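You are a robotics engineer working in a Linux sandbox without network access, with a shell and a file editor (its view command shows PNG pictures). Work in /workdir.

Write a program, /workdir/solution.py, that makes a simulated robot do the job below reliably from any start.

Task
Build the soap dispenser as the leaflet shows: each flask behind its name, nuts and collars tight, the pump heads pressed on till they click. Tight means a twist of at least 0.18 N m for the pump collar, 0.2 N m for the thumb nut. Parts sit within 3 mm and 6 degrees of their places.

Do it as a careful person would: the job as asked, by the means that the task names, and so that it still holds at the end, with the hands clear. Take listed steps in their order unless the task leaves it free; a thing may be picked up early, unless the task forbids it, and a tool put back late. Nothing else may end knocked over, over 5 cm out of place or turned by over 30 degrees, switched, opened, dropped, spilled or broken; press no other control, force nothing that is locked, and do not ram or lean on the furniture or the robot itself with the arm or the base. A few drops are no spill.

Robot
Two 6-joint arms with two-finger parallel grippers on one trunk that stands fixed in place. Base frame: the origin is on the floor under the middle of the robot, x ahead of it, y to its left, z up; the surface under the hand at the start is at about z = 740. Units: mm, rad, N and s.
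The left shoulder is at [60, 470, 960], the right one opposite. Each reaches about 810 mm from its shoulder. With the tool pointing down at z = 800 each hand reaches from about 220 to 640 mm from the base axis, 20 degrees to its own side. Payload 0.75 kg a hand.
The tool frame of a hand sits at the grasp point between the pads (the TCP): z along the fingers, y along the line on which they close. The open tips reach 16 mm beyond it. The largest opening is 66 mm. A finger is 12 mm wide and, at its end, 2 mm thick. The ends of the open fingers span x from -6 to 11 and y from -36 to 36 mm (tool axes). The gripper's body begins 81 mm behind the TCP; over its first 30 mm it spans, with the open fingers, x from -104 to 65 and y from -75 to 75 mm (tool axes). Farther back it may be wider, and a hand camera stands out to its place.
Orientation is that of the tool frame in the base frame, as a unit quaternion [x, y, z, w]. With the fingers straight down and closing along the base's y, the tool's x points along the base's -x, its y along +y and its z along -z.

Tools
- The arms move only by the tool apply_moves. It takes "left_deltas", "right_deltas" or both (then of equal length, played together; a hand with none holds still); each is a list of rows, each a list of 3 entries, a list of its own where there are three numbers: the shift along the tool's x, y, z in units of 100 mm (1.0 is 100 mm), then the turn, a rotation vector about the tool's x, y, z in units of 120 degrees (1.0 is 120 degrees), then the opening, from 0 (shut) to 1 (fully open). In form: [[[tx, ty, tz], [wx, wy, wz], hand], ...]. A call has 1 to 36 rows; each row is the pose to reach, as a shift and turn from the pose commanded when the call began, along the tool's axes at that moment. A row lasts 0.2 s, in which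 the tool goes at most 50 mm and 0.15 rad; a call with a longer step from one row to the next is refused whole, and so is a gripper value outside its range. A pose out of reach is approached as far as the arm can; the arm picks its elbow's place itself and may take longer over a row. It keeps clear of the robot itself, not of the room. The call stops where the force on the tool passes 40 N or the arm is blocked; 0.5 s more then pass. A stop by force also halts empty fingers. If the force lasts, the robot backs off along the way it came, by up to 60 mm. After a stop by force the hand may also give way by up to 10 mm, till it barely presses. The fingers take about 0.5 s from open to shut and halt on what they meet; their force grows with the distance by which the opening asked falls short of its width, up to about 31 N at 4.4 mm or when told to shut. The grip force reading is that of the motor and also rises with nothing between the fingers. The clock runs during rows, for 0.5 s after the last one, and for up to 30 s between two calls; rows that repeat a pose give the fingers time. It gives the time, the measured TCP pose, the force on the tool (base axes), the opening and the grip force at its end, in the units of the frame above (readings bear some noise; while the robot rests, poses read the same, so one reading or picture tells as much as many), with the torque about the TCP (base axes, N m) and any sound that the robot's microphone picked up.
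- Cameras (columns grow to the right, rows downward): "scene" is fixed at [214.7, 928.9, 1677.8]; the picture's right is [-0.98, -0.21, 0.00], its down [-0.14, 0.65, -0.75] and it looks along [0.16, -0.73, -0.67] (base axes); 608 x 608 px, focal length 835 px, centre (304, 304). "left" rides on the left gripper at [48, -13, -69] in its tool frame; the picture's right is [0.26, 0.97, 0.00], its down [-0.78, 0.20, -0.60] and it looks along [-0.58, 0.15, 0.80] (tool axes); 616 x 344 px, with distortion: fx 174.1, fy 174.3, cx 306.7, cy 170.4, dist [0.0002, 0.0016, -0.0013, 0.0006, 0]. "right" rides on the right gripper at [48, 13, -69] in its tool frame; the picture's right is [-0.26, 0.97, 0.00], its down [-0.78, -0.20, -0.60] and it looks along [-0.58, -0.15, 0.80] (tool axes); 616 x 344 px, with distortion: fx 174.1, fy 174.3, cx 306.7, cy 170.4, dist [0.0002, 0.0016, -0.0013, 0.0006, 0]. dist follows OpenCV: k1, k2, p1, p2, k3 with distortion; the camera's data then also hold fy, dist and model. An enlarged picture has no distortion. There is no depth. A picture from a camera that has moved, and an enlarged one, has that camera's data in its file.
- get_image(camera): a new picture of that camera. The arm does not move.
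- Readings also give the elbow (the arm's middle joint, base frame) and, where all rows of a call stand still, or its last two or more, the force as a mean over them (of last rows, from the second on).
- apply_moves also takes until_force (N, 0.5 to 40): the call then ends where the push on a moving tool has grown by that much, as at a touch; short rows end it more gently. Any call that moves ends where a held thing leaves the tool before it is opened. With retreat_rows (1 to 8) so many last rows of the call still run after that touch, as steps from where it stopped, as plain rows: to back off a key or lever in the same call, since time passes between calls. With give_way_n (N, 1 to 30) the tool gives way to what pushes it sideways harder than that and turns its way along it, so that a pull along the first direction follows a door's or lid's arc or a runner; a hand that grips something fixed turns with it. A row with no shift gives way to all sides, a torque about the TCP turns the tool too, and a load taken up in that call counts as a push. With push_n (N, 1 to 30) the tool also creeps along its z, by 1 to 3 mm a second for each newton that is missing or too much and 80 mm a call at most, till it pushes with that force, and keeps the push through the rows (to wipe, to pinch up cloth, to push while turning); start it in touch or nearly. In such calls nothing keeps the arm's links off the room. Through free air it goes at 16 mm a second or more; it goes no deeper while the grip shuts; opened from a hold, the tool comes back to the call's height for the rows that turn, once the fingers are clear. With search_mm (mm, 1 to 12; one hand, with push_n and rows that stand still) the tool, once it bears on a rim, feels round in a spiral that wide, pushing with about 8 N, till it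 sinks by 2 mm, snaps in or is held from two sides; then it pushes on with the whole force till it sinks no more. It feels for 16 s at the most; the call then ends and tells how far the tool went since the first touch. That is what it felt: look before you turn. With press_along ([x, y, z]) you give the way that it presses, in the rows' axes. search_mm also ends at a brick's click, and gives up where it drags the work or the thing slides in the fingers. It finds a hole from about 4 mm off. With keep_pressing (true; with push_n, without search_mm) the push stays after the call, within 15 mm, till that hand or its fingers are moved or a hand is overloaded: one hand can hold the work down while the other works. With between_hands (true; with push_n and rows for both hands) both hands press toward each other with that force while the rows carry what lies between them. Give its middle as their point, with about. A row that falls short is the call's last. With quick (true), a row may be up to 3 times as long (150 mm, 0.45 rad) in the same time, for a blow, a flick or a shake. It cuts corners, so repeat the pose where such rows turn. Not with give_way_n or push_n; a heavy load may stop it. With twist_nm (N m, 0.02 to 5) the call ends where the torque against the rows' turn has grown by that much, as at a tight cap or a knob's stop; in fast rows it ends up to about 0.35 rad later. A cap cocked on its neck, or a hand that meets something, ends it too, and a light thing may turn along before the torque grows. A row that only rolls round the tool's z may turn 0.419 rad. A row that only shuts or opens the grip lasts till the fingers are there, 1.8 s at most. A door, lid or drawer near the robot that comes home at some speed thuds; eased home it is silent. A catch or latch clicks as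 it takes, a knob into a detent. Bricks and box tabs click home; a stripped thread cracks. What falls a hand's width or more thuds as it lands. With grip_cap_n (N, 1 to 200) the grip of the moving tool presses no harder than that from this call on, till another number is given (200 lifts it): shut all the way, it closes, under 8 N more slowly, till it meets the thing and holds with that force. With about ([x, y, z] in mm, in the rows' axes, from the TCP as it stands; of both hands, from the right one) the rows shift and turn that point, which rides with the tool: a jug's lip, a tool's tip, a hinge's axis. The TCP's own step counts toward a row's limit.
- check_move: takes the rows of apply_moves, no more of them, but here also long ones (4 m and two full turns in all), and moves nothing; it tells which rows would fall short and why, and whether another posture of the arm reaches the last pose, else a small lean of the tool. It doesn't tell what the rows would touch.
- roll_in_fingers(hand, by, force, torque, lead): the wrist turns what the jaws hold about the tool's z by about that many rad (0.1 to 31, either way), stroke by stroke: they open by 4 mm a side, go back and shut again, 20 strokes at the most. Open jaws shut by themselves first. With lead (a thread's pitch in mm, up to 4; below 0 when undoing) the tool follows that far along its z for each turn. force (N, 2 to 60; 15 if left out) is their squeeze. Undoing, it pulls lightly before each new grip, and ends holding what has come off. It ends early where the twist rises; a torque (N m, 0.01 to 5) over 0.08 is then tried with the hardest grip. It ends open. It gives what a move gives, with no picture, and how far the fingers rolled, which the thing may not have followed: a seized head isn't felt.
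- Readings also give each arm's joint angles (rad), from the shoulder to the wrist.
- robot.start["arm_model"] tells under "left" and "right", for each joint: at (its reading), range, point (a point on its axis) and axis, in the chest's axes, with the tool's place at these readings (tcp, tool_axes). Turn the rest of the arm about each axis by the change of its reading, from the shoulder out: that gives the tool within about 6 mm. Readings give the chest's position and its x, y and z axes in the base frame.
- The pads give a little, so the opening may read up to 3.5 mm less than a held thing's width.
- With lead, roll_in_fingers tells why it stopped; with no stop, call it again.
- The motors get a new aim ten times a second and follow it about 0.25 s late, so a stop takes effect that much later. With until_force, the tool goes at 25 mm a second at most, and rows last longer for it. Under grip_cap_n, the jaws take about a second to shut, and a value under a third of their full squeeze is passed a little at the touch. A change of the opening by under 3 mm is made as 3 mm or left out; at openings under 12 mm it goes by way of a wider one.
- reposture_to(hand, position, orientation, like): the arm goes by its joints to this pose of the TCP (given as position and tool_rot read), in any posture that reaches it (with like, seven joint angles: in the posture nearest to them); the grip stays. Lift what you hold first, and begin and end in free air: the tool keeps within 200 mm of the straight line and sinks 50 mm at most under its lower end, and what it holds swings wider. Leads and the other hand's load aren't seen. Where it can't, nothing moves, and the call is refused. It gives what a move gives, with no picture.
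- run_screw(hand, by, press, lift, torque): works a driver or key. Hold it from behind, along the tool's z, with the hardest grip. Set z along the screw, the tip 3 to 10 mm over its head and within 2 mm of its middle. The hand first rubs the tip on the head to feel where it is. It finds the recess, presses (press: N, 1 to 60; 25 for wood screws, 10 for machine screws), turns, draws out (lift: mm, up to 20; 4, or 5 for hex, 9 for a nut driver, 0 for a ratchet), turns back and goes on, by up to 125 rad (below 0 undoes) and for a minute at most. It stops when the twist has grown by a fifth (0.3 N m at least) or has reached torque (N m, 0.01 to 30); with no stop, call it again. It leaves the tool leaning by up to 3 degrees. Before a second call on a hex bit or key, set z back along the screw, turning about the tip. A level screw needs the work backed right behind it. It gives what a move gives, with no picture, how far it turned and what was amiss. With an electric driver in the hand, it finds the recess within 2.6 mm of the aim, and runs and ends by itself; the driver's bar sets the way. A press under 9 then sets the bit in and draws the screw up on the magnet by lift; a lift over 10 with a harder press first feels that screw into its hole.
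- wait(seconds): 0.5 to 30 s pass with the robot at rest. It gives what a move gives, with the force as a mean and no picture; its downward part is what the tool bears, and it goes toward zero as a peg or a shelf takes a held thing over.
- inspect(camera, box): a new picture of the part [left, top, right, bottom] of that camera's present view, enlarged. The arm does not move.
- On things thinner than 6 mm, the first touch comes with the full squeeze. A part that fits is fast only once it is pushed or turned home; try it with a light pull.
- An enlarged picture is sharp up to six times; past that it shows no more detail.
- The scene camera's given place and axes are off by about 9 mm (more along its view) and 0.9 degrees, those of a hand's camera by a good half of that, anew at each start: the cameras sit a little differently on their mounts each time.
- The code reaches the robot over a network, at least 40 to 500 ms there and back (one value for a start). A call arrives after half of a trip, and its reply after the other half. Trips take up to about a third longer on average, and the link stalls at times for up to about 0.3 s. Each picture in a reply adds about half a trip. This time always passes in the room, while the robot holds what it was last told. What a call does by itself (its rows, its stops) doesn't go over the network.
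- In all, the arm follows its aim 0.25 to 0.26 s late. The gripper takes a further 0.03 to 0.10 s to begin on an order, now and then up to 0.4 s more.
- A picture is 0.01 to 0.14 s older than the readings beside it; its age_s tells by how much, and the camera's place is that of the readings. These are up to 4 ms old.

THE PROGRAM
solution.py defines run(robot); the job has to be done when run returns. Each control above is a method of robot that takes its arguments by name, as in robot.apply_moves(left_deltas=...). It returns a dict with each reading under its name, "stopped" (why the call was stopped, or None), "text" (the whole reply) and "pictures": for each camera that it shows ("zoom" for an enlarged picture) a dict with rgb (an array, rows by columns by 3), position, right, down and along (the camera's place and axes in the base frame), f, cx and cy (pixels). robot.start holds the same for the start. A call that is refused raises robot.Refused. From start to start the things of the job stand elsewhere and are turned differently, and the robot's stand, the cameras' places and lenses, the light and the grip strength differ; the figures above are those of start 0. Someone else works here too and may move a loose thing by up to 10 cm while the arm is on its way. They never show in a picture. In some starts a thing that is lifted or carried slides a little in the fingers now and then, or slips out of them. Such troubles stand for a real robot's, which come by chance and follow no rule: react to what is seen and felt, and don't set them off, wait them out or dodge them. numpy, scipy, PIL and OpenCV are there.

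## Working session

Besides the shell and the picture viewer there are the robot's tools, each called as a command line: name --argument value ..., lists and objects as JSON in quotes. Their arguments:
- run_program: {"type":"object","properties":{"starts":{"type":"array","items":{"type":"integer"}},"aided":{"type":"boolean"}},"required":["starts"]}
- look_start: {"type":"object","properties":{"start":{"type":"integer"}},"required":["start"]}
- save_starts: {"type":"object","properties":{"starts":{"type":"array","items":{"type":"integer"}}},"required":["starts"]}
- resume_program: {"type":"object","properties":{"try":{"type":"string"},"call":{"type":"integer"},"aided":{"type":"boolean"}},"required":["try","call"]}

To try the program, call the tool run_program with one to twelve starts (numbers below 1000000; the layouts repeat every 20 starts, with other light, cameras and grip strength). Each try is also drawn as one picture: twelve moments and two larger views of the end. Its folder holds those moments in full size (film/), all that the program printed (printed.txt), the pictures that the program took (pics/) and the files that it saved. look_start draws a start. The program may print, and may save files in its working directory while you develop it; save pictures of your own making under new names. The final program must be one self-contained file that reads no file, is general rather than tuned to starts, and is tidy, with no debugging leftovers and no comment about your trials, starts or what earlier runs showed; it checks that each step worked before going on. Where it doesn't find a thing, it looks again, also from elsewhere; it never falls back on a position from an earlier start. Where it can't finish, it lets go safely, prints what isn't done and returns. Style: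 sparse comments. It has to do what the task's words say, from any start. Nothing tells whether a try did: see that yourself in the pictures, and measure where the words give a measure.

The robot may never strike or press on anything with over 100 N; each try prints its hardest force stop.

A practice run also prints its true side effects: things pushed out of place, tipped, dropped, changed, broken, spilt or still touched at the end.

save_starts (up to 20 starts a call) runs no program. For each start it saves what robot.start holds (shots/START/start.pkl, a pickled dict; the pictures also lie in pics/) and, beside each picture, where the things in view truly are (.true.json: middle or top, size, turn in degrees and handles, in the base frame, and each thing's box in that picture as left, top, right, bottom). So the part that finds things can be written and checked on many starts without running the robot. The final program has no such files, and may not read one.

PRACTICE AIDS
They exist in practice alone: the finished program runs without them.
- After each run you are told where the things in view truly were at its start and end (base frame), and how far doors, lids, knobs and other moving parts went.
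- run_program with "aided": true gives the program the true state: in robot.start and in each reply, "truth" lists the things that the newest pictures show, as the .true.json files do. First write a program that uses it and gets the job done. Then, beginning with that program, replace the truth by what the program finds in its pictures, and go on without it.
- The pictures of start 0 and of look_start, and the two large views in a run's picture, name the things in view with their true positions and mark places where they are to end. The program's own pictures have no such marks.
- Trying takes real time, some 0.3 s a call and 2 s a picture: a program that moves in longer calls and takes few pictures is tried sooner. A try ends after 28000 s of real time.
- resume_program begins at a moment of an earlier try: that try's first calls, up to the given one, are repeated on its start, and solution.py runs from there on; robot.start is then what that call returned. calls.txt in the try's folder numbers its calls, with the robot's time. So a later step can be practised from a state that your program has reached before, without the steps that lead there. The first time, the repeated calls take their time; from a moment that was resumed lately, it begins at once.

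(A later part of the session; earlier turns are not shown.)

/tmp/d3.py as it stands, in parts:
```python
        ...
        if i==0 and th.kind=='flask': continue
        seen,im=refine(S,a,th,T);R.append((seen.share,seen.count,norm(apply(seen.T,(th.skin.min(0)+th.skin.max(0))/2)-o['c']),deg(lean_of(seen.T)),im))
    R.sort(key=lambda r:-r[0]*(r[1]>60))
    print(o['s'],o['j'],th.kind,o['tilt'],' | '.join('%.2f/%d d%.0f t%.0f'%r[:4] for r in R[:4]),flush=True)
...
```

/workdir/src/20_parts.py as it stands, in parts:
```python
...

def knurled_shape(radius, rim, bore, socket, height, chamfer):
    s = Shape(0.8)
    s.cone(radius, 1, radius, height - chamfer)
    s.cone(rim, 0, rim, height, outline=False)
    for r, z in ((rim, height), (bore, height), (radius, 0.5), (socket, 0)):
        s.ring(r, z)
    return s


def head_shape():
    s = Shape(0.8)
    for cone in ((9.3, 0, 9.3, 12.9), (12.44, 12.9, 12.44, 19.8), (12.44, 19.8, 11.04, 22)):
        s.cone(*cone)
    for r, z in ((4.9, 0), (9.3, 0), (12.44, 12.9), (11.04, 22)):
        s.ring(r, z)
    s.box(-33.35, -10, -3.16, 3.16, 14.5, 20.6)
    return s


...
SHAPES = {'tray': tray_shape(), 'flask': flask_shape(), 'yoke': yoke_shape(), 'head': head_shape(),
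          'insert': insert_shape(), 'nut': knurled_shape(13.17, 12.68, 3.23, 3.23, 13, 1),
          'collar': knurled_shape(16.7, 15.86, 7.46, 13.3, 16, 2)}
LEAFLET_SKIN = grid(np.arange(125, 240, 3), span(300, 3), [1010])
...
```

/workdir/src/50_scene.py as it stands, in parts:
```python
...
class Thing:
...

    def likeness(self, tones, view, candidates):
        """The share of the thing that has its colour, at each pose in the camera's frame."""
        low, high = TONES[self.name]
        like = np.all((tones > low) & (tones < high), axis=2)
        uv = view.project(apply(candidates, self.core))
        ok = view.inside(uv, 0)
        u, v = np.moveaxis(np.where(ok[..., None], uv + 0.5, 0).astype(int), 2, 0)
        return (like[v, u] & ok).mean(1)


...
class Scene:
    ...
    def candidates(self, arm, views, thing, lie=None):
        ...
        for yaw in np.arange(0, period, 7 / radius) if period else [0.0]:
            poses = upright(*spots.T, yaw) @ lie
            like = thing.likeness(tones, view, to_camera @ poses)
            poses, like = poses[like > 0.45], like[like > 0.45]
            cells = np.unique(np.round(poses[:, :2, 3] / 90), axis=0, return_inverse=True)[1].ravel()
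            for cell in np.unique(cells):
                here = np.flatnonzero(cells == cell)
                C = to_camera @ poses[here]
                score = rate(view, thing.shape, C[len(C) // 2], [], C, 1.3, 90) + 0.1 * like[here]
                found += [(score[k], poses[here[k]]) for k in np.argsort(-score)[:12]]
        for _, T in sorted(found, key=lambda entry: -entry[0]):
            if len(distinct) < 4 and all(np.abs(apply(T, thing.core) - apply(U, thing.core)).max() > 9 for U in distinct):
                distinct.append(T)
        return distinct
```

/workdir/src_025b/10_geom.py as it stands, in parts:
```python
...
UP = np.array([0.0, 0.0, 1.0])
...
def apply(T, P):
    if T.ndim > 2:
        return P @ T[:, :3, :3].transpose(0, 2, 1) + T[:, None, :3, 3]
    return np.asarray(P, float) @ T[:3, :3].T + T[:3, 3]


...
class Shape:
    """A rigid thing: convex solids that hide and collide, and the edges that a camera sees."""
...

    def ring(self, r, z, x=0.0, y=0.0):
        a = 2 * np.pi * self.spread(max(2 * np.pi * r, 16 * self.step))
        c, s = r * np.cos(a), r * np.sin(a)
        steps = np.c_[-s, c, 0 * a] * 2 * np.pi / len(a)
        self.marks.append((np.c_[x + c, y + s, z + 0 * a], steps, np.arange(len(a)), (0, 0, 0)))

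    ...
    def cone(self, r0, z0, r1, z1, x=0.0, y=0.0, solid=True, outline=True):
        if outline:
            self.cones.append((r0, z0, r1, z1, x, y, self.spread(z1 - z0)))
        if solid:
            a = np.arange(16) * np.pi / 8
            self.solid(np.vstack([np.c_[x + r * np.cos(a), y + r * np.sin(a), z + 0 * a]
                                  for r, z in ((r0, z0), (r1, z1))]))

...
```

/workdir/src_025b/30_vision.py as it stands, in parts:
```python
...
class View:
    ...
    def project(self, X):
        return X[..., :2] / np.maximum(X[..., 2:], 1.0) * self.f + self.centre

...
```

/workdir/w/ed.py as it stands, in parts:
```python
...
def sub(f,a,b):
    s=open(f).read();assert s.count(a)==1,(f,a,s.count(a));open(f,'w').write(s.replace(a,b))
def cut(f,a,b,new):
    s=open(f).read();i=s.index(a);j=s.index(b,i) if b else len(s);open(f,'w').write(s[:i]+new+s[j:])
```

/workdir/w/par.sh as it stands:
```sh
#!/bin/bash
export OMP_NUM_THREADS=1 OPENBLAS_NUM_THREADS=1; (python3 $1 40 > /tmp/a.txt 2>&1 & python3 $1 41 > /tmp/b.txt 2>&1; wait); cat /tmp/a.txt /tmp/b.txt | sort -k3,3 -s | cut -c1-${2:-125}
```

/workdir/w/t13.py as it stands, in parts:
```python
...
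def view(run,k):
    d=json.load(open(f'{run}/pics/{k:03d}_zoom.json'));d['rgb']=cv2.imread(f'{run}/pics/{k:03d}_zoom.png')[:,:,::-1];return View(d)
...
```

```bash
cd /workdir; cat > /tmp/e.py <<'E'
exec(open('w/ed.py').read())
sub('src/10_geom.py',"def ring(self, r, z, x=0.0, y=0.0):","def ring(self, r, z, x=0.0, y=0.0, face=(0, 0, 0)):")
sub('src/10_geom.py',"steps, np.arange(len(a)), (0, 0, 0)))","steps, np.arange(len(a)), face))")
f='src/20_parts.py'
cut(f,'def knurled_shape','def head_shape','''def knurled_shape(radius, rim, bore, height, chamfer, underside=()):
    s = Shape(0.8)
    s.cone(radius, 1, radius, height - chamfer)
    s.cone(rim, 0, rim, height, outline=False)
    s.ring(rim, height)
    s.ring(bore, height)
    s.ring(radius, 0.5, face=-UP)
    for r in underside:
        s.ring(r, 0, face=UP)
    return s


''')
sub(f,'3.23, 3.23, 13, 1)','3.23, 13, 1)');sub(f,'7.46, 13.3, 16, 2)','7.46, 16, 2, (12.8, 16.0))')
f='src/50_scene.py'
sub(f,'''    def likeness(self, tones, view, candidates):''','''    def likeness(self, tones, view, candidates, scale=1.0):''')
sub(f,"uv = view.project(apply(candidates, self.core))","uv = view.project(apply(candidates, self.middle + scale * (self.core - self.middle)))")
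sub(f,"""1.3, 90) + 0.1 * like[here]
""","""1.3, 90) + 0.1 * like[here]
                if fallen:
                    score += 0.3 * thing.likeness(tones, view, C, 1.35)
""")
E
python3 /tmp/e.py; sed -i 's/deg(lean_of(seen.T)),im))/deg(lean_of(seen.T)),im,th.likeness(S.tones(a,a.picture()),a.picture(),(inv(a.camera)@seen.T)[None])[0],(lambda P:(P[:,2]-floor_at(*P[:,:2].T)).min())(apply(seen.T,th.skin))))/; s/-r\[0\]\*(r\[1\]>60)/-r[0]**3*r[1]/; s/t%.0f.%r\[:4\] for r in R\[:4\]/t%.0f c%.1f h%.0f'"'"'%(r[:4]+r[5:]) for r in R[:3] if r[0]>.66/' /tmp/d3.py;  w/par.sh /tmp/d2.py | wc -l; w/par.sh /tmp/d3.py
```

```text
62
Still running in the background as job /tmp/bash_jobs.1000/18752bd13963 (pid 6976).
```

```bash
cat /tmp/bash_jobs.1000/18752bd13963/stdout | cut -c1-112
```

```text
62
42 4 collar 142 0.74/122 d3 t139 c1.0 h-2 | 0.72/101 d6 t38 c1.0 h-5
42 5 collar 142 0.81/211 d3 t143 c1.0 h0 | 0.88/81 d132 t90 c1.0 h7
42 6 collar 142 0.91/93 d142 t85 c1.0 h16 | 0.66/154 d7 t144 c0.9 h-4
42 7 collar 142 0.69/170 d129 t85 c1.0 h8
41 4 collar 180 0.78/138 d12 t175 c1.0 h-7 | 0.69/143 d185 t94 c1.0 h17 | 0.67/141 d133 t93 c1.0 h4
41 5 collar 180 0.78/211 d2 t179 c1.0 h0 | 0.72/179 d6 t27 c1.0 h-0 | 0.67/65 d179 t48 c1.0 h-9
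41 6 collar 180 0.81/139 d93 t1 c0.9 h4 | 0.84/59 d193 t90 c1.0 h8 | 0.74/52 d192 t90 c1.0 h12
41 7 collar 180 0.91/91 d162 t96 c0.8 h-3 | 0.70/182 d4 t175 c1.0 h-3 | 0.68/144 d72 t96 c1.0 h6
45 4 collar 180 0.69/161 d151 t89 c1.0 h-2 | 0.71/141 d7 t177 c1.0 h-7 | 0.68/158 d158 t89 c1.0 h0
45 5 collar 180 0.74/198 d2 t180 c1.0 h-2 | 0.70/81 d134 t88 c1.0 h5 | 0.71/76 d197 t49 c1.0 h9
45 6 collar 180 0.90/62 d243 t93 c1.0 h20 | 0.84/42 d243 t87 c1.0 h20
45 7 collar 180 0.76/192 d2 t177 c1.0 h-2 | 0.73/156 d3 t14 c1.0 h-6 | 0.87/90 d138 t97 c0.8 h-1
47 4 collar 180 0.68/134 d11 t108 c1.0 h1 | 0.67/112 d11 t178 c1.0 h-6
47 5 collar 180 0.67/184 d7 t177 c1.0 h-6 | 0.79/80 d161 t90 c1.0 h4
47 6 collar 180 0.88/174 d48 t1 c0.8 h8 | 0.79/186 d5 t178 c1.0 h3 | 0.90/84 d134 t86 c1.0 h17
47 7 collar 180 0.69/163 d154 t97 c0.9 h-13 | 0.71/144 d6 t179 c1.0 h-3 | 0.67/146 d151 t97 c1.0 h-1
40 0 flask 90 0.85/188 d4 t91 c0.6 h-1 | 0.85/185 d4 t91 c0.6 h-1 | 0.86/176 d3 t91 c0.6 h-1
40 1 flask 90 0.99/192 d3 t90 c0.4 h-0 | 0.99/186 d3 t90 c0.4 h-0 | 1.00/178 d2 t90 c0.4 h0
40 3 flask 90 
42 0 flask 90 0.84/294 d2 t91 c0.6 h1 | 0.82/289 d2 t91 c0.6 h0
42 2 flask 90 0.84/408 d2 t90 c0.5 h0 | 0.84/398 d2 t90 c0.5 h0 | 0.67/247 d27 t88 c0.6 h0
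44 0 flask 72 0.81/282 d1 t71 c0.5 h-2 | 0.77/154 d8 t107 c0.7 h9 | 0.68/83 d26 t115 c0.5 h-6
44 2 flask 72 0.75/281 d1 t72 c0.7 h-0
46 0 flask 108 0.97/281 d1 t108 c0.7 h-1
46 2 flask 108 0.95/346 d2 t107 c0.5 h-1
43 0 flask 81 
43 1 flask 81 
43 3 flask 81 0.89/152 d9 t78 c0.4 h-11 | 0.84/144 d14 t76 c0.4 h-15
45 0 flask 85 0.72/278 d3 t83 c0.4 h-3
45 2 flask 85 0.91/366 d3 t84 c0.5 h0 | 0.81/219 d8 t95 c0.5 h3 | 0.67/241 d29 t94 c0.6 h2
47 0 flask 90 0.81/345 d3 t93 c0.9 h-1
47 2 flask 90 0.76/287 d3 t90 c0.7 h-1 | 0.67/247 d173 t99 c1.0 h-13 | 0.74/158 d25 t100 c0.8 h-12
47 3 flask 90 0.88/321 d3 t90 c0.6 h1 | 0.69/120 d183 t107 c0.9 h2
42 4 head 180 0.79/189 d2 t179 c1.0 h-1 | 0.73/132 d17 t179 c1.0 h0 | 0.73/131 d20 t179 c1.0 h-1
42 5 head 180 0.87/254 d3 t179 c0.8 h-1 | 0.84/244 d4 t179 c0.8 h-3 | 0.70/197 d22 t180 c0.9 h-1
42 6 head 180 0.68/159 d21 t180 c1.0 h1 | 0.67/153 d22 t179 c1.0 h0
42 7 head 180 0.90/242 d3 t180 c1.0 h2 | 0.80/150 d13 t178 c1.0 h-3 | 0.71/171 d20 t179 c1.0 h1
44 2 head 180 0.70/147 d9 t177 c1.0 h6
44 4 head 180 0.81/187 d33 t54 c1.0 h-6 | 0.81/188 d32 t54 c1.0 h-4 | 0.69/208 d7 t178 c1.0 h-4
44 6 head 180 0.74/228 d1 t180 c1.0 h0 | 0.67/174 d21 t180 c1.0 h0
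44 7 head 180 0.75/226 d3 t180 c1.0 h1 | 0.74/225 d3 t180 c1.0 h1
44 4 head 53 0.81/187 d9 t54 c1.0 h-6 | 0.81/188 d8 t54 c1.0 h-4 | 0.69/208 d27 t178 c1.0 h-4
44 6 head 53 0.74/228 d28 t180 c1.0 h0 | 0.67/174 d17 t180 c1.0 h0
44 7 head 53 0.75/226 d28 t180 c1.0 h1 | 0.74/225 d28 t180 c1.0 h1
46 4 head 180 0.84/237 d138 t178 c1.0 h1 | 0.82/216 d3 t179 c1.0 h2 | 0.82/215 d2 t179 c1.0 h1
46 5 head 180 0.94/173 d142 t179 c0.8 h1 | 0.80/242 d3 t179 c0.8 h1 | 0.90/171 d133 t179 c0.8 h-10
46 6 head 180 0.88/256 d3 t180 c1.0 h0 | 0.88/256 d3 t180 c1.0 h0 | 0.78/180 d22 t180 c0.9 h-1
46 7 head 180 0.88/227 d3 t179 c0.9 h1 | 0.83/172 d10 t179 c1.0 h1 | 0.75/228 d132 t180 c0.8 h-11
46 4 head 180 0.84/237 d2 t178 c1.0 h1 | 0.82/216 d141 t179 c1.0 h2 | 0.82/215 d141 t179 c1.0 h1
46 6 head 180 0.88/256 d141 t180 c1.0 h0 | 0.88/256 d140 t180 c1.0 h0 | 0.78/180 d139 t180 c0.9 h-1
45 4 head 180 0.83/249 d3 t178 c1.0 h1 | 0.87/213 d105 t76 c1.0 h-3 | 0.66/186 d8 t41 c1.0 h-9
45 6 head 180 0.73/220 d2 t178 c1.0 h0 | 0.70/106 d470 t67 c1.0 h-2
45 7 head 180 0.75/221 d4 t179 c1.0 h3 | 0.67/184 d9 t20 c1.0 h-9
45 4 head 76 0.83/249 d100 t178 c1.0 h1 | 0.87/213 d4 t76 c1.0 h-3 | 0.66/186 d100 t41 c1.0 h-9
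46 0 yoke 22 0.69/516 d12 t10 c0.8 h-9
46 2 yoke 22 
46 4 yoke 22 0.94/667 d7 t20 c0.8 h-6
46 6 yoke 22 
45 0 yoke 17 0.94/683 d3 t17 c0.8 h-3
45 2 yoke 17 
45 4 yoke 17 0.84/593 d7 t14 c0.8 h-6
45 6 yoke 17 0.93/655 d1 t15 c0.8 h-0
```

```bash
cd /workdir; ls; wc -l src/*
```

```text
pics
runs
shots
solution.py
src
src_018
src_021
src_023
src_024
src_025b
start0
w
  220 src/10_geom.py
  186 src/20_parts.py
  149 src/30_vision.py
  288 src/40_arm.py
  280 src/50_scene.py
  139 src/60_plan.py
  360 src/70_work.py
  149 src/80_job.py
   14 src/90_run.py
 1785 total
```

```bash
cd /workdir; cat src/50_scene.py
```

```text
# Seeing the board

FINE = (2.5, 1.5, 1.0, 0.6, 0.4)
COARSE = (6, 5, 4, 3, 2) + FINE
SCATTER = np.random.default_rng(0).normal(size=(600, 6))

# Ranges of lightness, red over green and green over blue, as logarithms relative to the board.
TONES = {'shampoo flask': ((-1.6, -0.7, 0.25), (0.4, -0.15, 1.3)),
         'body wash flask': ((-1.6, 0.33, 0.35), (0.4, 0.9, 1.5)),
         'lotion flask': ((-0.45, 0.02, -0.03), (1.2, 0.2, 0.18)),
         'nut': ((-1.0, 0.0, 0.14), (1.5, 0.45, 1.3)),
         'tray': ((-2.0, -0.03, -0.12), (-0.2, 0.2, 0.1)),
         'head': ((-2.0, -0.06, -0.12), (-0.12, 0.2, 0.1)),
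         'yoke': ((-0.4, -0.02, -0.12), (1.5, 0.2, 0.1)),
         'collar': ((-1.0, -0.08, -0.15), (1.5, 0.18, 0.14)),
         'insert': ((-0.6, -0.05, -0.08), (1.5, 0.22, 0.2))}
PERIODS = {'tray': np.pi, 'yoke': np.pi, 'flask': np.pi / 2, 'head': 2 * np.pi}

# How a toppled part lies: its turn about x, then about its own axis, in degrees.
TOPPLED = {'flask': [(90, 0)], 'collar': [(90, 0), (180, 0)], 'head': [(76, 18), (-76, -18), (180, 0)]}


class Fixture:
    """The stand, or something fixed to the board."""

    def __init__(self, shape):
        self.shape, self.T, self.placed, self.landmark = shape, np.eye(4), shape is BASE, True


class Thing:
    """A part of the kit. T is None while it is held or not found; a landmark sits at a known place."""

    def __init__(self, kind, name=None, T=None):
        self.kind, self.name, self.T = kind, name or kind, T
        self.placed, self.landmark, self.origin = False, T is not None, T
        self.shape, self.period = SHAPES[kind], PERIODS.get(kind)
        self.skin = self.shape.skin(3.0)
        self.middle, self.top = self.skin[:, 2].mean() * UP, self.skin[:, 2].max() * UP
        self.radius = norm(self.skin[:, :2], axis=1).max()
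        self.core = np.random.default_rng(0).choice(self.middle + 0.7 * (self.skin - self.middle), 40, replace=False)
        self.lies = [np.eye(4)]
        for angles in TOPPLED.get(kind, ()):
            T = pose(R=Rotation.from_euler('XZ', rad(angles)).as_matrix()) @ pose(-self.middle)
            self.lies.append(raised(T, -apply(T, self.skin)[:, 2].min()))

    def settle(self, T, height):
        """Stands the thing upright under where its top was seen."""
        self.T = upright(*apply(T, self.top)[:2], height, yaw_of(T))

    def likeness(self, tones, view, candidates, scale=1.0):
        """The share of the thing that has its colour, at each pose in the camera's frame."""
        low, high = TONES[self.name]
        like = np.all((tones > low) & (tones < high), axis=2)
        uv = view.project(apply(candidates, self.middle + scale * (self.core - self.middle)))
        ok = view.inside(uv, 0)
        u, v = np.moveaxis(np.where(ok[..., None], uv + 0.5, 0).astype(int), 2, 0)
        return (like[v, u] & ok).mean(1)


class Relief:
    """The height of what stands at each place."""
    CELL, CORNER, SIZE = 1.5, np.array([-420.0, -540.0]), (440, 720)

    def __init__(self, skins):
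        points = np.vstack(skins)
        tops = np.zeros(self.SIZE, np.float32)
        np.maximum.at(tops, self.cells(points), points[:, 2])
        self.tops = {0: cv2.morphologyEx(tops, cv2.MORPH_CLOSE, np.ones((5, 5), np.uint8))}

    def cells(self, points):
        index = np.round((points[..., :2] - self.CORNER) / self.CELL).astype(int)
        return tuple(index[..., k].clip(0, self.SIZE[k] - 1) for k in (0, 1))

    def height(self, points, margin):
        """The highest top within margin of each point."""
        if margin not in self.tops:
            size = 2 * round(margin / self.CELL) + 1
            self.tops[margin] = cv2.dilate(self.tops[0], cv2.getStructuringElement(cv2.MORPH_ELLIPSE, (size, size)))
        return self.tops[margin][self.cells(points)]


def best_fit(views, shape, T, others, frame, spread, enough=0.82):
    """Fits from T and from the likeliest poses round it, until one fit finds enough edges."""
    spread = spread if np.ndim(spread) == 2 else np.diag(np.square(spread))
    best = fit(views, shape, T, others, frame, spread, FINE)
    if best.share < enough:
        candidates = frame @ twist(SCATTER @ np.linalg.cholesky(spread).T) @ inv(frame) @ T
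        score = sum(rate(view, shape, T, others, candidates, 1.3 if view.f < 260 else 2.5) for view in views)
        for C in candidates[np.argsort(-score)[:3]]:
            best = max(best, fit(views, shape, C, others, frame, spread, FINE[1:], T), key=lambda seen: seen.share)
    return best


def fit_lengthwise(views, shape, T, others, frame, spread, enough):
    """Fits a long thing, whose sides also fit where it lies well off along them."""
    best = best_fit(views, shape, T, others, frame, spread, enough)
    slid = [fit(views, shape, C, others, C, [0.01, 1, 0.01, 1e-4, 1e-4, 1e-4], FINE[2:])
            for C in best.T @ upright(0, span(45, 2), 0)]
    tried = [(inv(T) @ best.T)[1, 3]]
    for option in sorted(slid, key=lambda seen: -seen.merit):
        y = (inv(T) @ option.T)[1, 3]
        if len(tried) < 4 and np.abs(y - tried).min() > 2.5:
            tried.append(y)
            other = best_fit(views, shape, T @ pose((0, y, 0)), others, frame, spread, enough)
            if other.merit > 1.1 * best.merit and other.share > best.share + 0.025:
                best = other
    return best


def search(views, shape, T, others, offsets, tries, reaches):
    """Fits from the likeliest of many poses far round T."""
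    candidates = T @ twist(offsets)
    score, fits = rate(views[0], shape, T, others, candidates, 2.5), []
    for _ in range(tries):
        C = candidates[score.argmax()]
        fits.append(fit(views, shape, C, others, np.eye(4), [25, 25, 25, 0.07, 0.07, 0.07], reaches))
        score[norm(candidates[:, :3, 3] - C[:3, 3], axis=1) < 2.5 * reaches[0]] = -1
    return max(fits, key=lambda seen: seen.share)


def calibrate_mount(arm, view):
    """Finds where the camera sits on the hand from the fingers in its picture."""
    shape, T = fingers(arm.width), inv(arm.mount)
    rough = search([view], shape, T, [], grid(*[span(24, 2)] * 3, [0], [0], [0]), 6, COARSE[3:]).T
    return fit([view], shape, rough, [], np.eye(4), [5, 5, 5, 0.02, 0.02, 0.02], FINE, pose(rough[:3, 3], T[:3, :3]))


class Scene:
    def __init__(self):
        self.stand, self.rack, self.board = Fixture(BASE), Fixture(RACK), Fixture(BOARD)
        self.things = [Thing('tray'), *[Thing('flask', name) for name in FLASKS], Thing('yoke', T=YOKE_REST),
                       *[Thing('insert', T=T) for T in RACK_PLACES],
                       *[Thing(kind) for kind in 2 * ['nut'] + 3 * ['head'] + 3 * ['collar']]]

    def standing(self, but=()):
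        return [thing for thing in self.things if thing.T is not None and thing not in but]

    def loose(self, name):
        return [thing for thing in self.things if thing.name == name and not thing.placed]

    def holders(self, thing):
        """The free places that are made to hold such a thing."""
        places = [self.board.T @ T for T in {'yoke': [YOKE_REST], 'insert': RACK_PLACES}.get(thing.kind, ())]
        if thing.kind == 'insert':
            places += [upright(0, y, INSERT_SEAT) for y in POCKETS]
        taken = [other.T for other in self.standing() if other.kind == thing.kind]
        return [T for T in places if all(norm((T - U)[:3, 3]) > 15 for U in taken)]

    def relief(self, but=()):
        fixed = [BASE_SKIN, apply(self.board.T, BOARD_SKIN)]
        return Relief(fixed + [apply(thing.T, thing.skin) for thing in self.standing(but)])

    def landmarks(self):
        return [self.stand, self.rack, self.board] + [thing for thing in self.things if thing.landmark]

    def blockers(self, arm, sought):
        """What may hide the sought things from the arm's camera."""
        to_camera, hand = inv(arm.camera), inv(arm.mount)
        others = [(fingers(arm.width), hand, 1.0)]
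        if arm.held and arm.held not in sought:
            others.append((arm.held.shape, hand @ arm.load, 1.0))
        return others + [(other.shape, to_camera @ other.T, -0.25 if other.landmark else 0.5)
                         for other in [self.stand, self.rack] + self.standing() if other not in sought]

    @staticmethod
    def noise(arm, seen):
        """The covariance of a sighting, in the hand's frame."""
        R, p = arm.mount[:3, :3], arm.mount[:3, 3]
        to_hand = np.block([[R, np.cross(p, R.T).T], [np.zeros((3, 3)), R]])
        return to_hand @ (4 * seen.cov + np.diag([0.15] * 3 + [0.001] * 3) ** 2) @ to_hand.T

    def take_in(self, arm, seen, on_stand=True):
        """Refines the calibration; where that shifts the board, what lies on it goes along."""
        calibration = arm.calibration
        calibration.update(arm.q, inv(arm.mount @ seen.T), self.noise(arm, seen), on_stand)
        motion = calibration.board(calibration.state) @ inv(self.board.T)
        for thing in [self.board, self.rack] + [thing for thing in self.standing() if not on_plate(thing.T)]:
            thing.T = motion @ thing.T

    def locate(self, arm, views):
        """Searches the pictures for the board with the stand, wherever it is."""
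        marks = self.landmarks()
        offsets = grid(span(140, 7), span(160, 7), [0], [0], [0], span(rad(16), rad(4)))
        group = Group([(mark.shape, mark.T) for mark in marks])
        return search(views, group, inv(arm.camera), self.blockers(arm, marks), offsets, 6, COARSE)

    def sight(self, arm, views, marks):
        """Fits landmarks near where they are expected and, if that works, refines the calibration."""
        group, on_stand = Group([(mark.shape, mark.T) for mark in marks]), self.stand in marks
        T, others = inv(arm.camera), self.blockers(arm, marks)
        spread = 2 * arm.calibration.spread(arm.q, on_stand) + np.diag([0.7, 0.7, 0.7, 0.002, 0.002, 0.002]) ** 2
        seen = best_fit(views, group, T, others, inv(arm.mount), spread)
        seen = fit(views, group, seen.T, others, np.eye(4), [4, 4, 4, 0.015, 0.015, 0.015], FINE[-2:], T)
        if on_stand and arm.calibration.loose and seen.share < 0.72 and seen.count > 40:
            offsets = grid(span(30, 3), span(30, 3), [0], [0], [0], span(rad(8), rad(2)))
            afar = search(views, group, T, others, offsets, 2, COARSE[3:])
            level = lean_of(arm.camera @ afar.T) < 0.025 and abs(apply(arm.camera @ afar.T, PIVOT)[2] - PIVOT[2]) < 4
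            if level and afar.share > max(seen.share + 0.08, 0.65) and afar.count > 120:
                arm.calibration.loosen(10)
                self.take_in(arm, afar)
                return True
        miss = untwist(arm.mount @ seen.T @ arm.hand)
        if miss @ inv(spread + self.noise(arm, seen)) @ miss < 16:
            good = seen.count > 80 and seen.share > 0.62 or seen.count > 35 and seen.share > 0.8
        else:
            good = seen.count > 150 and seen.share > 0.82
        if good:
            self.take_in(arm, seen, on_stand)
        return good

    def sight_each(self, arm, views):
        """Sights the board and then the stand; tells whether the stand was found."""
        arm.calibration.loosen(0.3)
        self.sight(arm, views, [mark for mark in self.landmarks() if not mark.placed])
        return self.sight(arm, views, [mark for mark in self.landmarks() if mark.placed])

    def match(self, arm, views, thing, T, frame, spread):
        """Fits a thing near T. All poses, the fit's too, are in the stand's frame."""
        to_camera, others = inv(arm.camera), self.blockers(arm, [thing])
        method = fit_lengthwise if thing.radius > 50 and (thing is arm.held or not on_plate(T)) else best_fit
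        seen = method(views, thing.shape, to_camera @ T, others, to_camera @ frame, spread, 0.88)
        seen.T = arm.camera @ seen.T
        return seen

    def match_resting(self, arm, views, thing, T, shift=3.0, height=1.2, lean=0.004):
        turn = 0.15 if thing.kind == 'head' else 0.7 * shift / thing.radius if thing.period else 0.001
        return self.match(arm, views, thing, T, pose(T[:3, 3]), [shift, shift, height, lean, lean, turn])

    def visible(self, arm, view, points):
        X = apply(inv(arm.camera), points)
        shown = view.inside(view.project(X)) & (X[:, 2] > 30)
        shown[shown] = ~fingers(arm.width).hides(arm.mount[:3, 3], apply(arm.mount, X[shown]), 1.0)
        return shown

    def tones(self, arm, view):
        board = apply(self.board.T, grid(np.arange(-235, 70, 10), span(330, 10), [BOARD_TOP]))
        uv = view.project(apply(inv(arm.camera), board[self.visible(arm, view, board)])).astype(int)
        level = np.log(view.tone - 37)
        level -= np.median(level[uv[:, 1], uv[:, 0]] if len(uv) > 20 else level.reshape(-1, 3), axis=0)
        return np.dstack([level.mean(2), level[..., 0] - level[..., 1], level[..., 1] - level[..., 2]])

    def candidates(self, arm, views, thing, lie=None):
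        """The likeliest poses of the thing in the first view: upright at a free place or, if fallen, in this lie."""
        view, to_camera, tones = views[0], inv(arm.camera), self.tones(arm, views[0])
        fallen, lie = lie is not None, np.eye(4) if lie is None else lie
        holders = [] if lean_of(lie) else self.holders(thing)
        distinct = [T for T in holders if self.visible(arm, view, apply(T, thing.core)).mean() > 0.5]
        if thing.kind == 'insert' and not lean_of(lie):
            return distinct
        radius, relief = norm(apply(lie, thing.skin)[:, :2], axis=1).max(), self.relief([thing])
        period, step = 2 * np.pi if abs(lie[2, 2]) < 0.5 else thing.period, 3.0 if radius < 20 else 4.0
        spots = grid(np.arange(-280, 120, step), span(480 if fallen else 420, step))
        spots = apply(self.board.T, np.c_[spots, floor_at(*spots.T)])
        spots = spots[self.visible(arm, view, spots + apply(lie, thing.middle))]
        if fallen:
            tops = self.relief([other for other in self.things if other.kind not in ('tray', 'yoke')]).height(spots, 0)
            spots[:, 2] = np.maximum(spots[:, 2], tops * (tops < 785))
            free = (relief.height(spots, 0) <= spots[:, 2]) | under_rack(spots, 12)
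            spots = spots[free & (norm(spots - arm.camera[:3, 3], axis=1) < 420)]
        else:
            spots = spots[(relief.height(spots, 6) < BOARD_TOP) | under_rack(spots, 12)]
        found = []
        for yaw in np.arange(0, period, 7 / radius) if period else [0.0]:
            poses = upright(*spots.T, yaw) @ lie
            like = thing.likeness(tones, view, to_camera @ poses)
            poses, like = poses[like > 0.45], like[like > 0.45]
            cells = np.unique(np.round(poses[:, :2, 3] / 90), axis=0, return_inverse=True)[1].ravel()
            for cell in np.unique(cells):
                here = np.flatnonzero(cells == cell)
                C = to_camera @ poses[here]
                score = rate(view, thing.shape, C[len(C) // 2], [], C, 1.3, 90) + 0.1 * like[here]
                if fallen:
                    score += 0.3 * thing.likeness(tones, view, C, 1.35)
                found += [(score[k], poses[here[k]]) for k in np.argsort(-score)[:12]]
        for _, T in sorted(found, key=lambda entry: -entry[0]):
            if len(distinct) < 4 and all(np.abs(apply(T, thing.core) - apply(U, thing.core)).max() > 9 for U in distinct):
                distinct.append(T)
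        return distinct
```

```bash
cd /workdir; cat src/60_plan.py
```

```text
# Planning

class Grasps:
    """How a kind of part is handled.

    grips lists where the fingertips close on it, with the azimuth; poses are the hand's, by tilt and grip.
    Heights count from its seat: it is free at clear, meets a rim at entry and may be let go below slack.
    play is how far to the side of the seat it may come to rest.
    """
    TIPS = np.array([2.0, 0.0, 16.0])

    def __init__(self, grips, width, spare, clear, entry, slack, play=4.5,
                 tilts=(10, 20, 30, 37, 44), best_tilt=35, last_resort=()):
        self.width, self.opening, self.least = width, width + 2 * spare, max(width - 4.5, 0.8)
        self.clear, self.entry, self.slack, self.play = clear, entry, slack, play
        self.poses = np.array([[aim(point, rad(azimuth), rad(tilt), self.TIPS) for point, azimuth in grips]
                               for tilt in tilts + last_resort])
        self.bias = np.array([[((tilt - best_tilt) / 25) ** 2] for tilt in tilts] + [[6]] * len(last_resort))


def all_round(z):
    return [((0, 0, z), azimuth) for azimuth in range(0, 360, 10)]


DETOUR_COST = 2.5
STEEP = (10, 20, 30, 37, 44, 52, 60)
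GRASPS = {
    'tray': Grasps([((x, -42 * m, 7), 90 * m) for x in (-19.8, 19.8) for m in (-1, 1)],
                   width=2.5, spare=8, clear=20, entry=4.3, slack=2.6, play=2.6, best_tilt=20),
    'flask': Grasps(all_round(99), width=24, spare=8, clear=52, entry=35.3, slack=5, play=2.6, tilts=STEEP, best_tilt=30),
    'yoke': Grasps([((0, 0, -0.5), 90), ((0, 0, -0.5), -90)],
                   width=41.4, spare=7, clear=40, entry=24, slack=6, play=2.6, tilts=(30, 37, 44), best_tilt=40),
    'nut': Grasps(all_round(6), width=26.3, spare=6, clear=24, entry=7.1, slack=3),
    'insert': Grasps(all_round(107.5), width=13.9, spare=8, clear=115, entry=36, slack=5, tilts=STEEP),
    'collar': Grasps(all_round(6), width=33.4, spare=5, clear=32, entry=11, slack=2.8, last_resort=(53,)),
    'head': Grasps([grip for grip in all_round(12) if abs(grip[1] % 180 - 90) > 50],
                   width=24.9, spare=6, clear=28, entry=10.4, slack=2.8)}


def reach_cost(arm, H):
    q = arm.calibration.joints(H)
    waist, shoulder, elbow, forearm, wrist, _ = np.moveaxis(q, -1, 0)
    across_trunk = (waist + 0.5 * shoulder - 1.66) / 0.08
    cost = sum(np.maximum(x, 0) ** 2 for x in (across_trunk, (1.0 - elbow) / 0.4, abs(forearm) / 1.3, (0.6 - wrist) / 0.3))
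    return np.where(np.all((q > LOW_LIMITS) & (q < HIGH_LIMITS), axis=-1), cost, np.inf)


def room_cost(relief, H, opening):
    """A cost for how near the hand comes to things at each pose and on its way up."""
    skin, out = hand_skin(opening), way_out(H)
    points = apply(H, skin)
    points += under_rack(points, 16)[..., None] * (out[:, None] + 14 * UP)
    points[..., 2] -= 0.8 + 0.04 * (16 - skin[:, 2])
    sideways = out.any(1) & (H[:, 1, 1] < np.cos(rad(35)))
    cost = np.where((points[..., 2].min(1) < BOARD_TOP) | sideways, np.inf, 0.0)
    for margin, penalty in ((1.5, np.inf), (3, 3.0), (6, 1.5), (9, 0.8), (15, 0.4)):
        cost[np.any(points[..., 2] < relief.height(points, margin), axis=1)] += penalty
    return cost


def pose_cost(arm, relief, H, opening, clear):
    flat = H.reshape(-1, 4, 4)
    cost = np.maximum(reach_cost(arm, flat), reach_cost(arm, raised(flat, clear)))
    free = np.isfinite(cost)
    if free.any():
        cost[free] += room_cost(relief, flat[free], opening)
    return cost.reshape(H.shape[:-2])


class Move:
    """One arm takes a thing with the hand at grasp, in the thing's frame, and sets it down at target.

    That is its final place if the move is direct.
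    """

    def __init__(self, cost, thing=None, arm=None, grasp=None, target=None, direct=True):
        self.cost, self.thing, self.arm, self.grasp, self.target, self.direct = cost, thing, arm, grasp, target, direct


def plan_move(arm, relief, thing, source, target):
    grasps = GRASPS[thing.kind]
    taking = pose_cost(arm, relief, source @ grasps.poses, grasps.opening, grasps.clear) + grasps.bias
    if not np.isfinite(taking).any():
        return Move(np.inf)
    if thing.period is None:
        setting = pose_cost(arm, relief, target @ grasps.poses, grasps.opening, grasps.clear)
        tilt = np.argmin(taking.min(1) + setting.min(1))
        take, put = taking[tilt].argmin(), setting[tilt].argmin()
        return Move(taking[tilt, take] + setting[tilt, put], thing, arm, grasps.poses[tilt, take],
                    target @ upright(0, 0, 0, rad(10) * (put - take)))
    moves = []
    for yaw in np.arange(0, 6.28, thing.period):
        turned = target @ upright(0, 0, 0, yaw)
        cost = taking + pose_cost(arm, relief, turned @ grasps.poses, grasps.opening, grasps.clear)
        moves.append(Move(cost.min(), thing, arm, grasps.poses[np.unravel_index(cost.argmin(), cost.shape)], turned))
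    return min(moves, key=lambda move: move.cost)


def resting_places(scene, relief, thing):
    """Where the thing can be set down for a while, to change hands or grips."""
    if thing.kind == 'insert':
        return [T for T in scene.holders(thing) if on_plate(T)]
    yaws = np.arange(0, thing.period, np.pi / 4) if thing.period else [0.0]
    places = [upright(x, y, BOARD_TOP, yaw) for x, y, yaw in grid((-190, -140), (-130, -40, 40, 130), yaws)]
    return [T for T in places if relief.height(apply(T, thing.skin), 15).max() < BOARD_TOP]


def plan(scene, arms, thing, target):
    """The first move on the cheapest way to the target."""
    relief = scene.relief([thing])

    def best(source, end):
        return min((plan_move(arm, relief, thing, source, end) for arm in arms), key=lambda move: move.cost)

    move = best(thing.T, target)
    if move.cost > DETOUR_COST + 0.5:
        places = [T for T in resting_places(scene, relief, thing) if norm((T - target)[:3, 3]) > 10]
        for rest, T in sorted(((best(T, target).cost + DETOUR_COST, T) for T in places), key=lambda entry: entry[0]):
            if rest >= move.cost:
                break
            first = best(thing.T, T)
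            first.cost, first.direct = first.cost + rest, False
            move = min(move, first, key=lambda option: option.cost)
    return move


def plan_strokes(scene, arms, thing, seat):
    """The grasp from which a clockwise stroke goes best, with the angle of that stroke."""
    relief, grasps, options = scene.relief([thing]), GRASPS[thing.kind], []
    for arm in arms:
        cost = pose_cost(arm, relief, seat @ grasps.poses, grasps.opening, 10) + 0.5 * grasps.bias
        worst = cost
        for steps in range(1, 13):
            worst = np.maximum(worst, np.roll(cost, steps, axis=1))
            grasp = grasps.poses[np.unravel_index(worst.argmin(), worst.shape)]
            options.append((Move(worst.min() + 25 / steps, thing, arm, grasp, seat), rad(10) * steps))
    return min(options, key=lambda option: option[0].cost)
```

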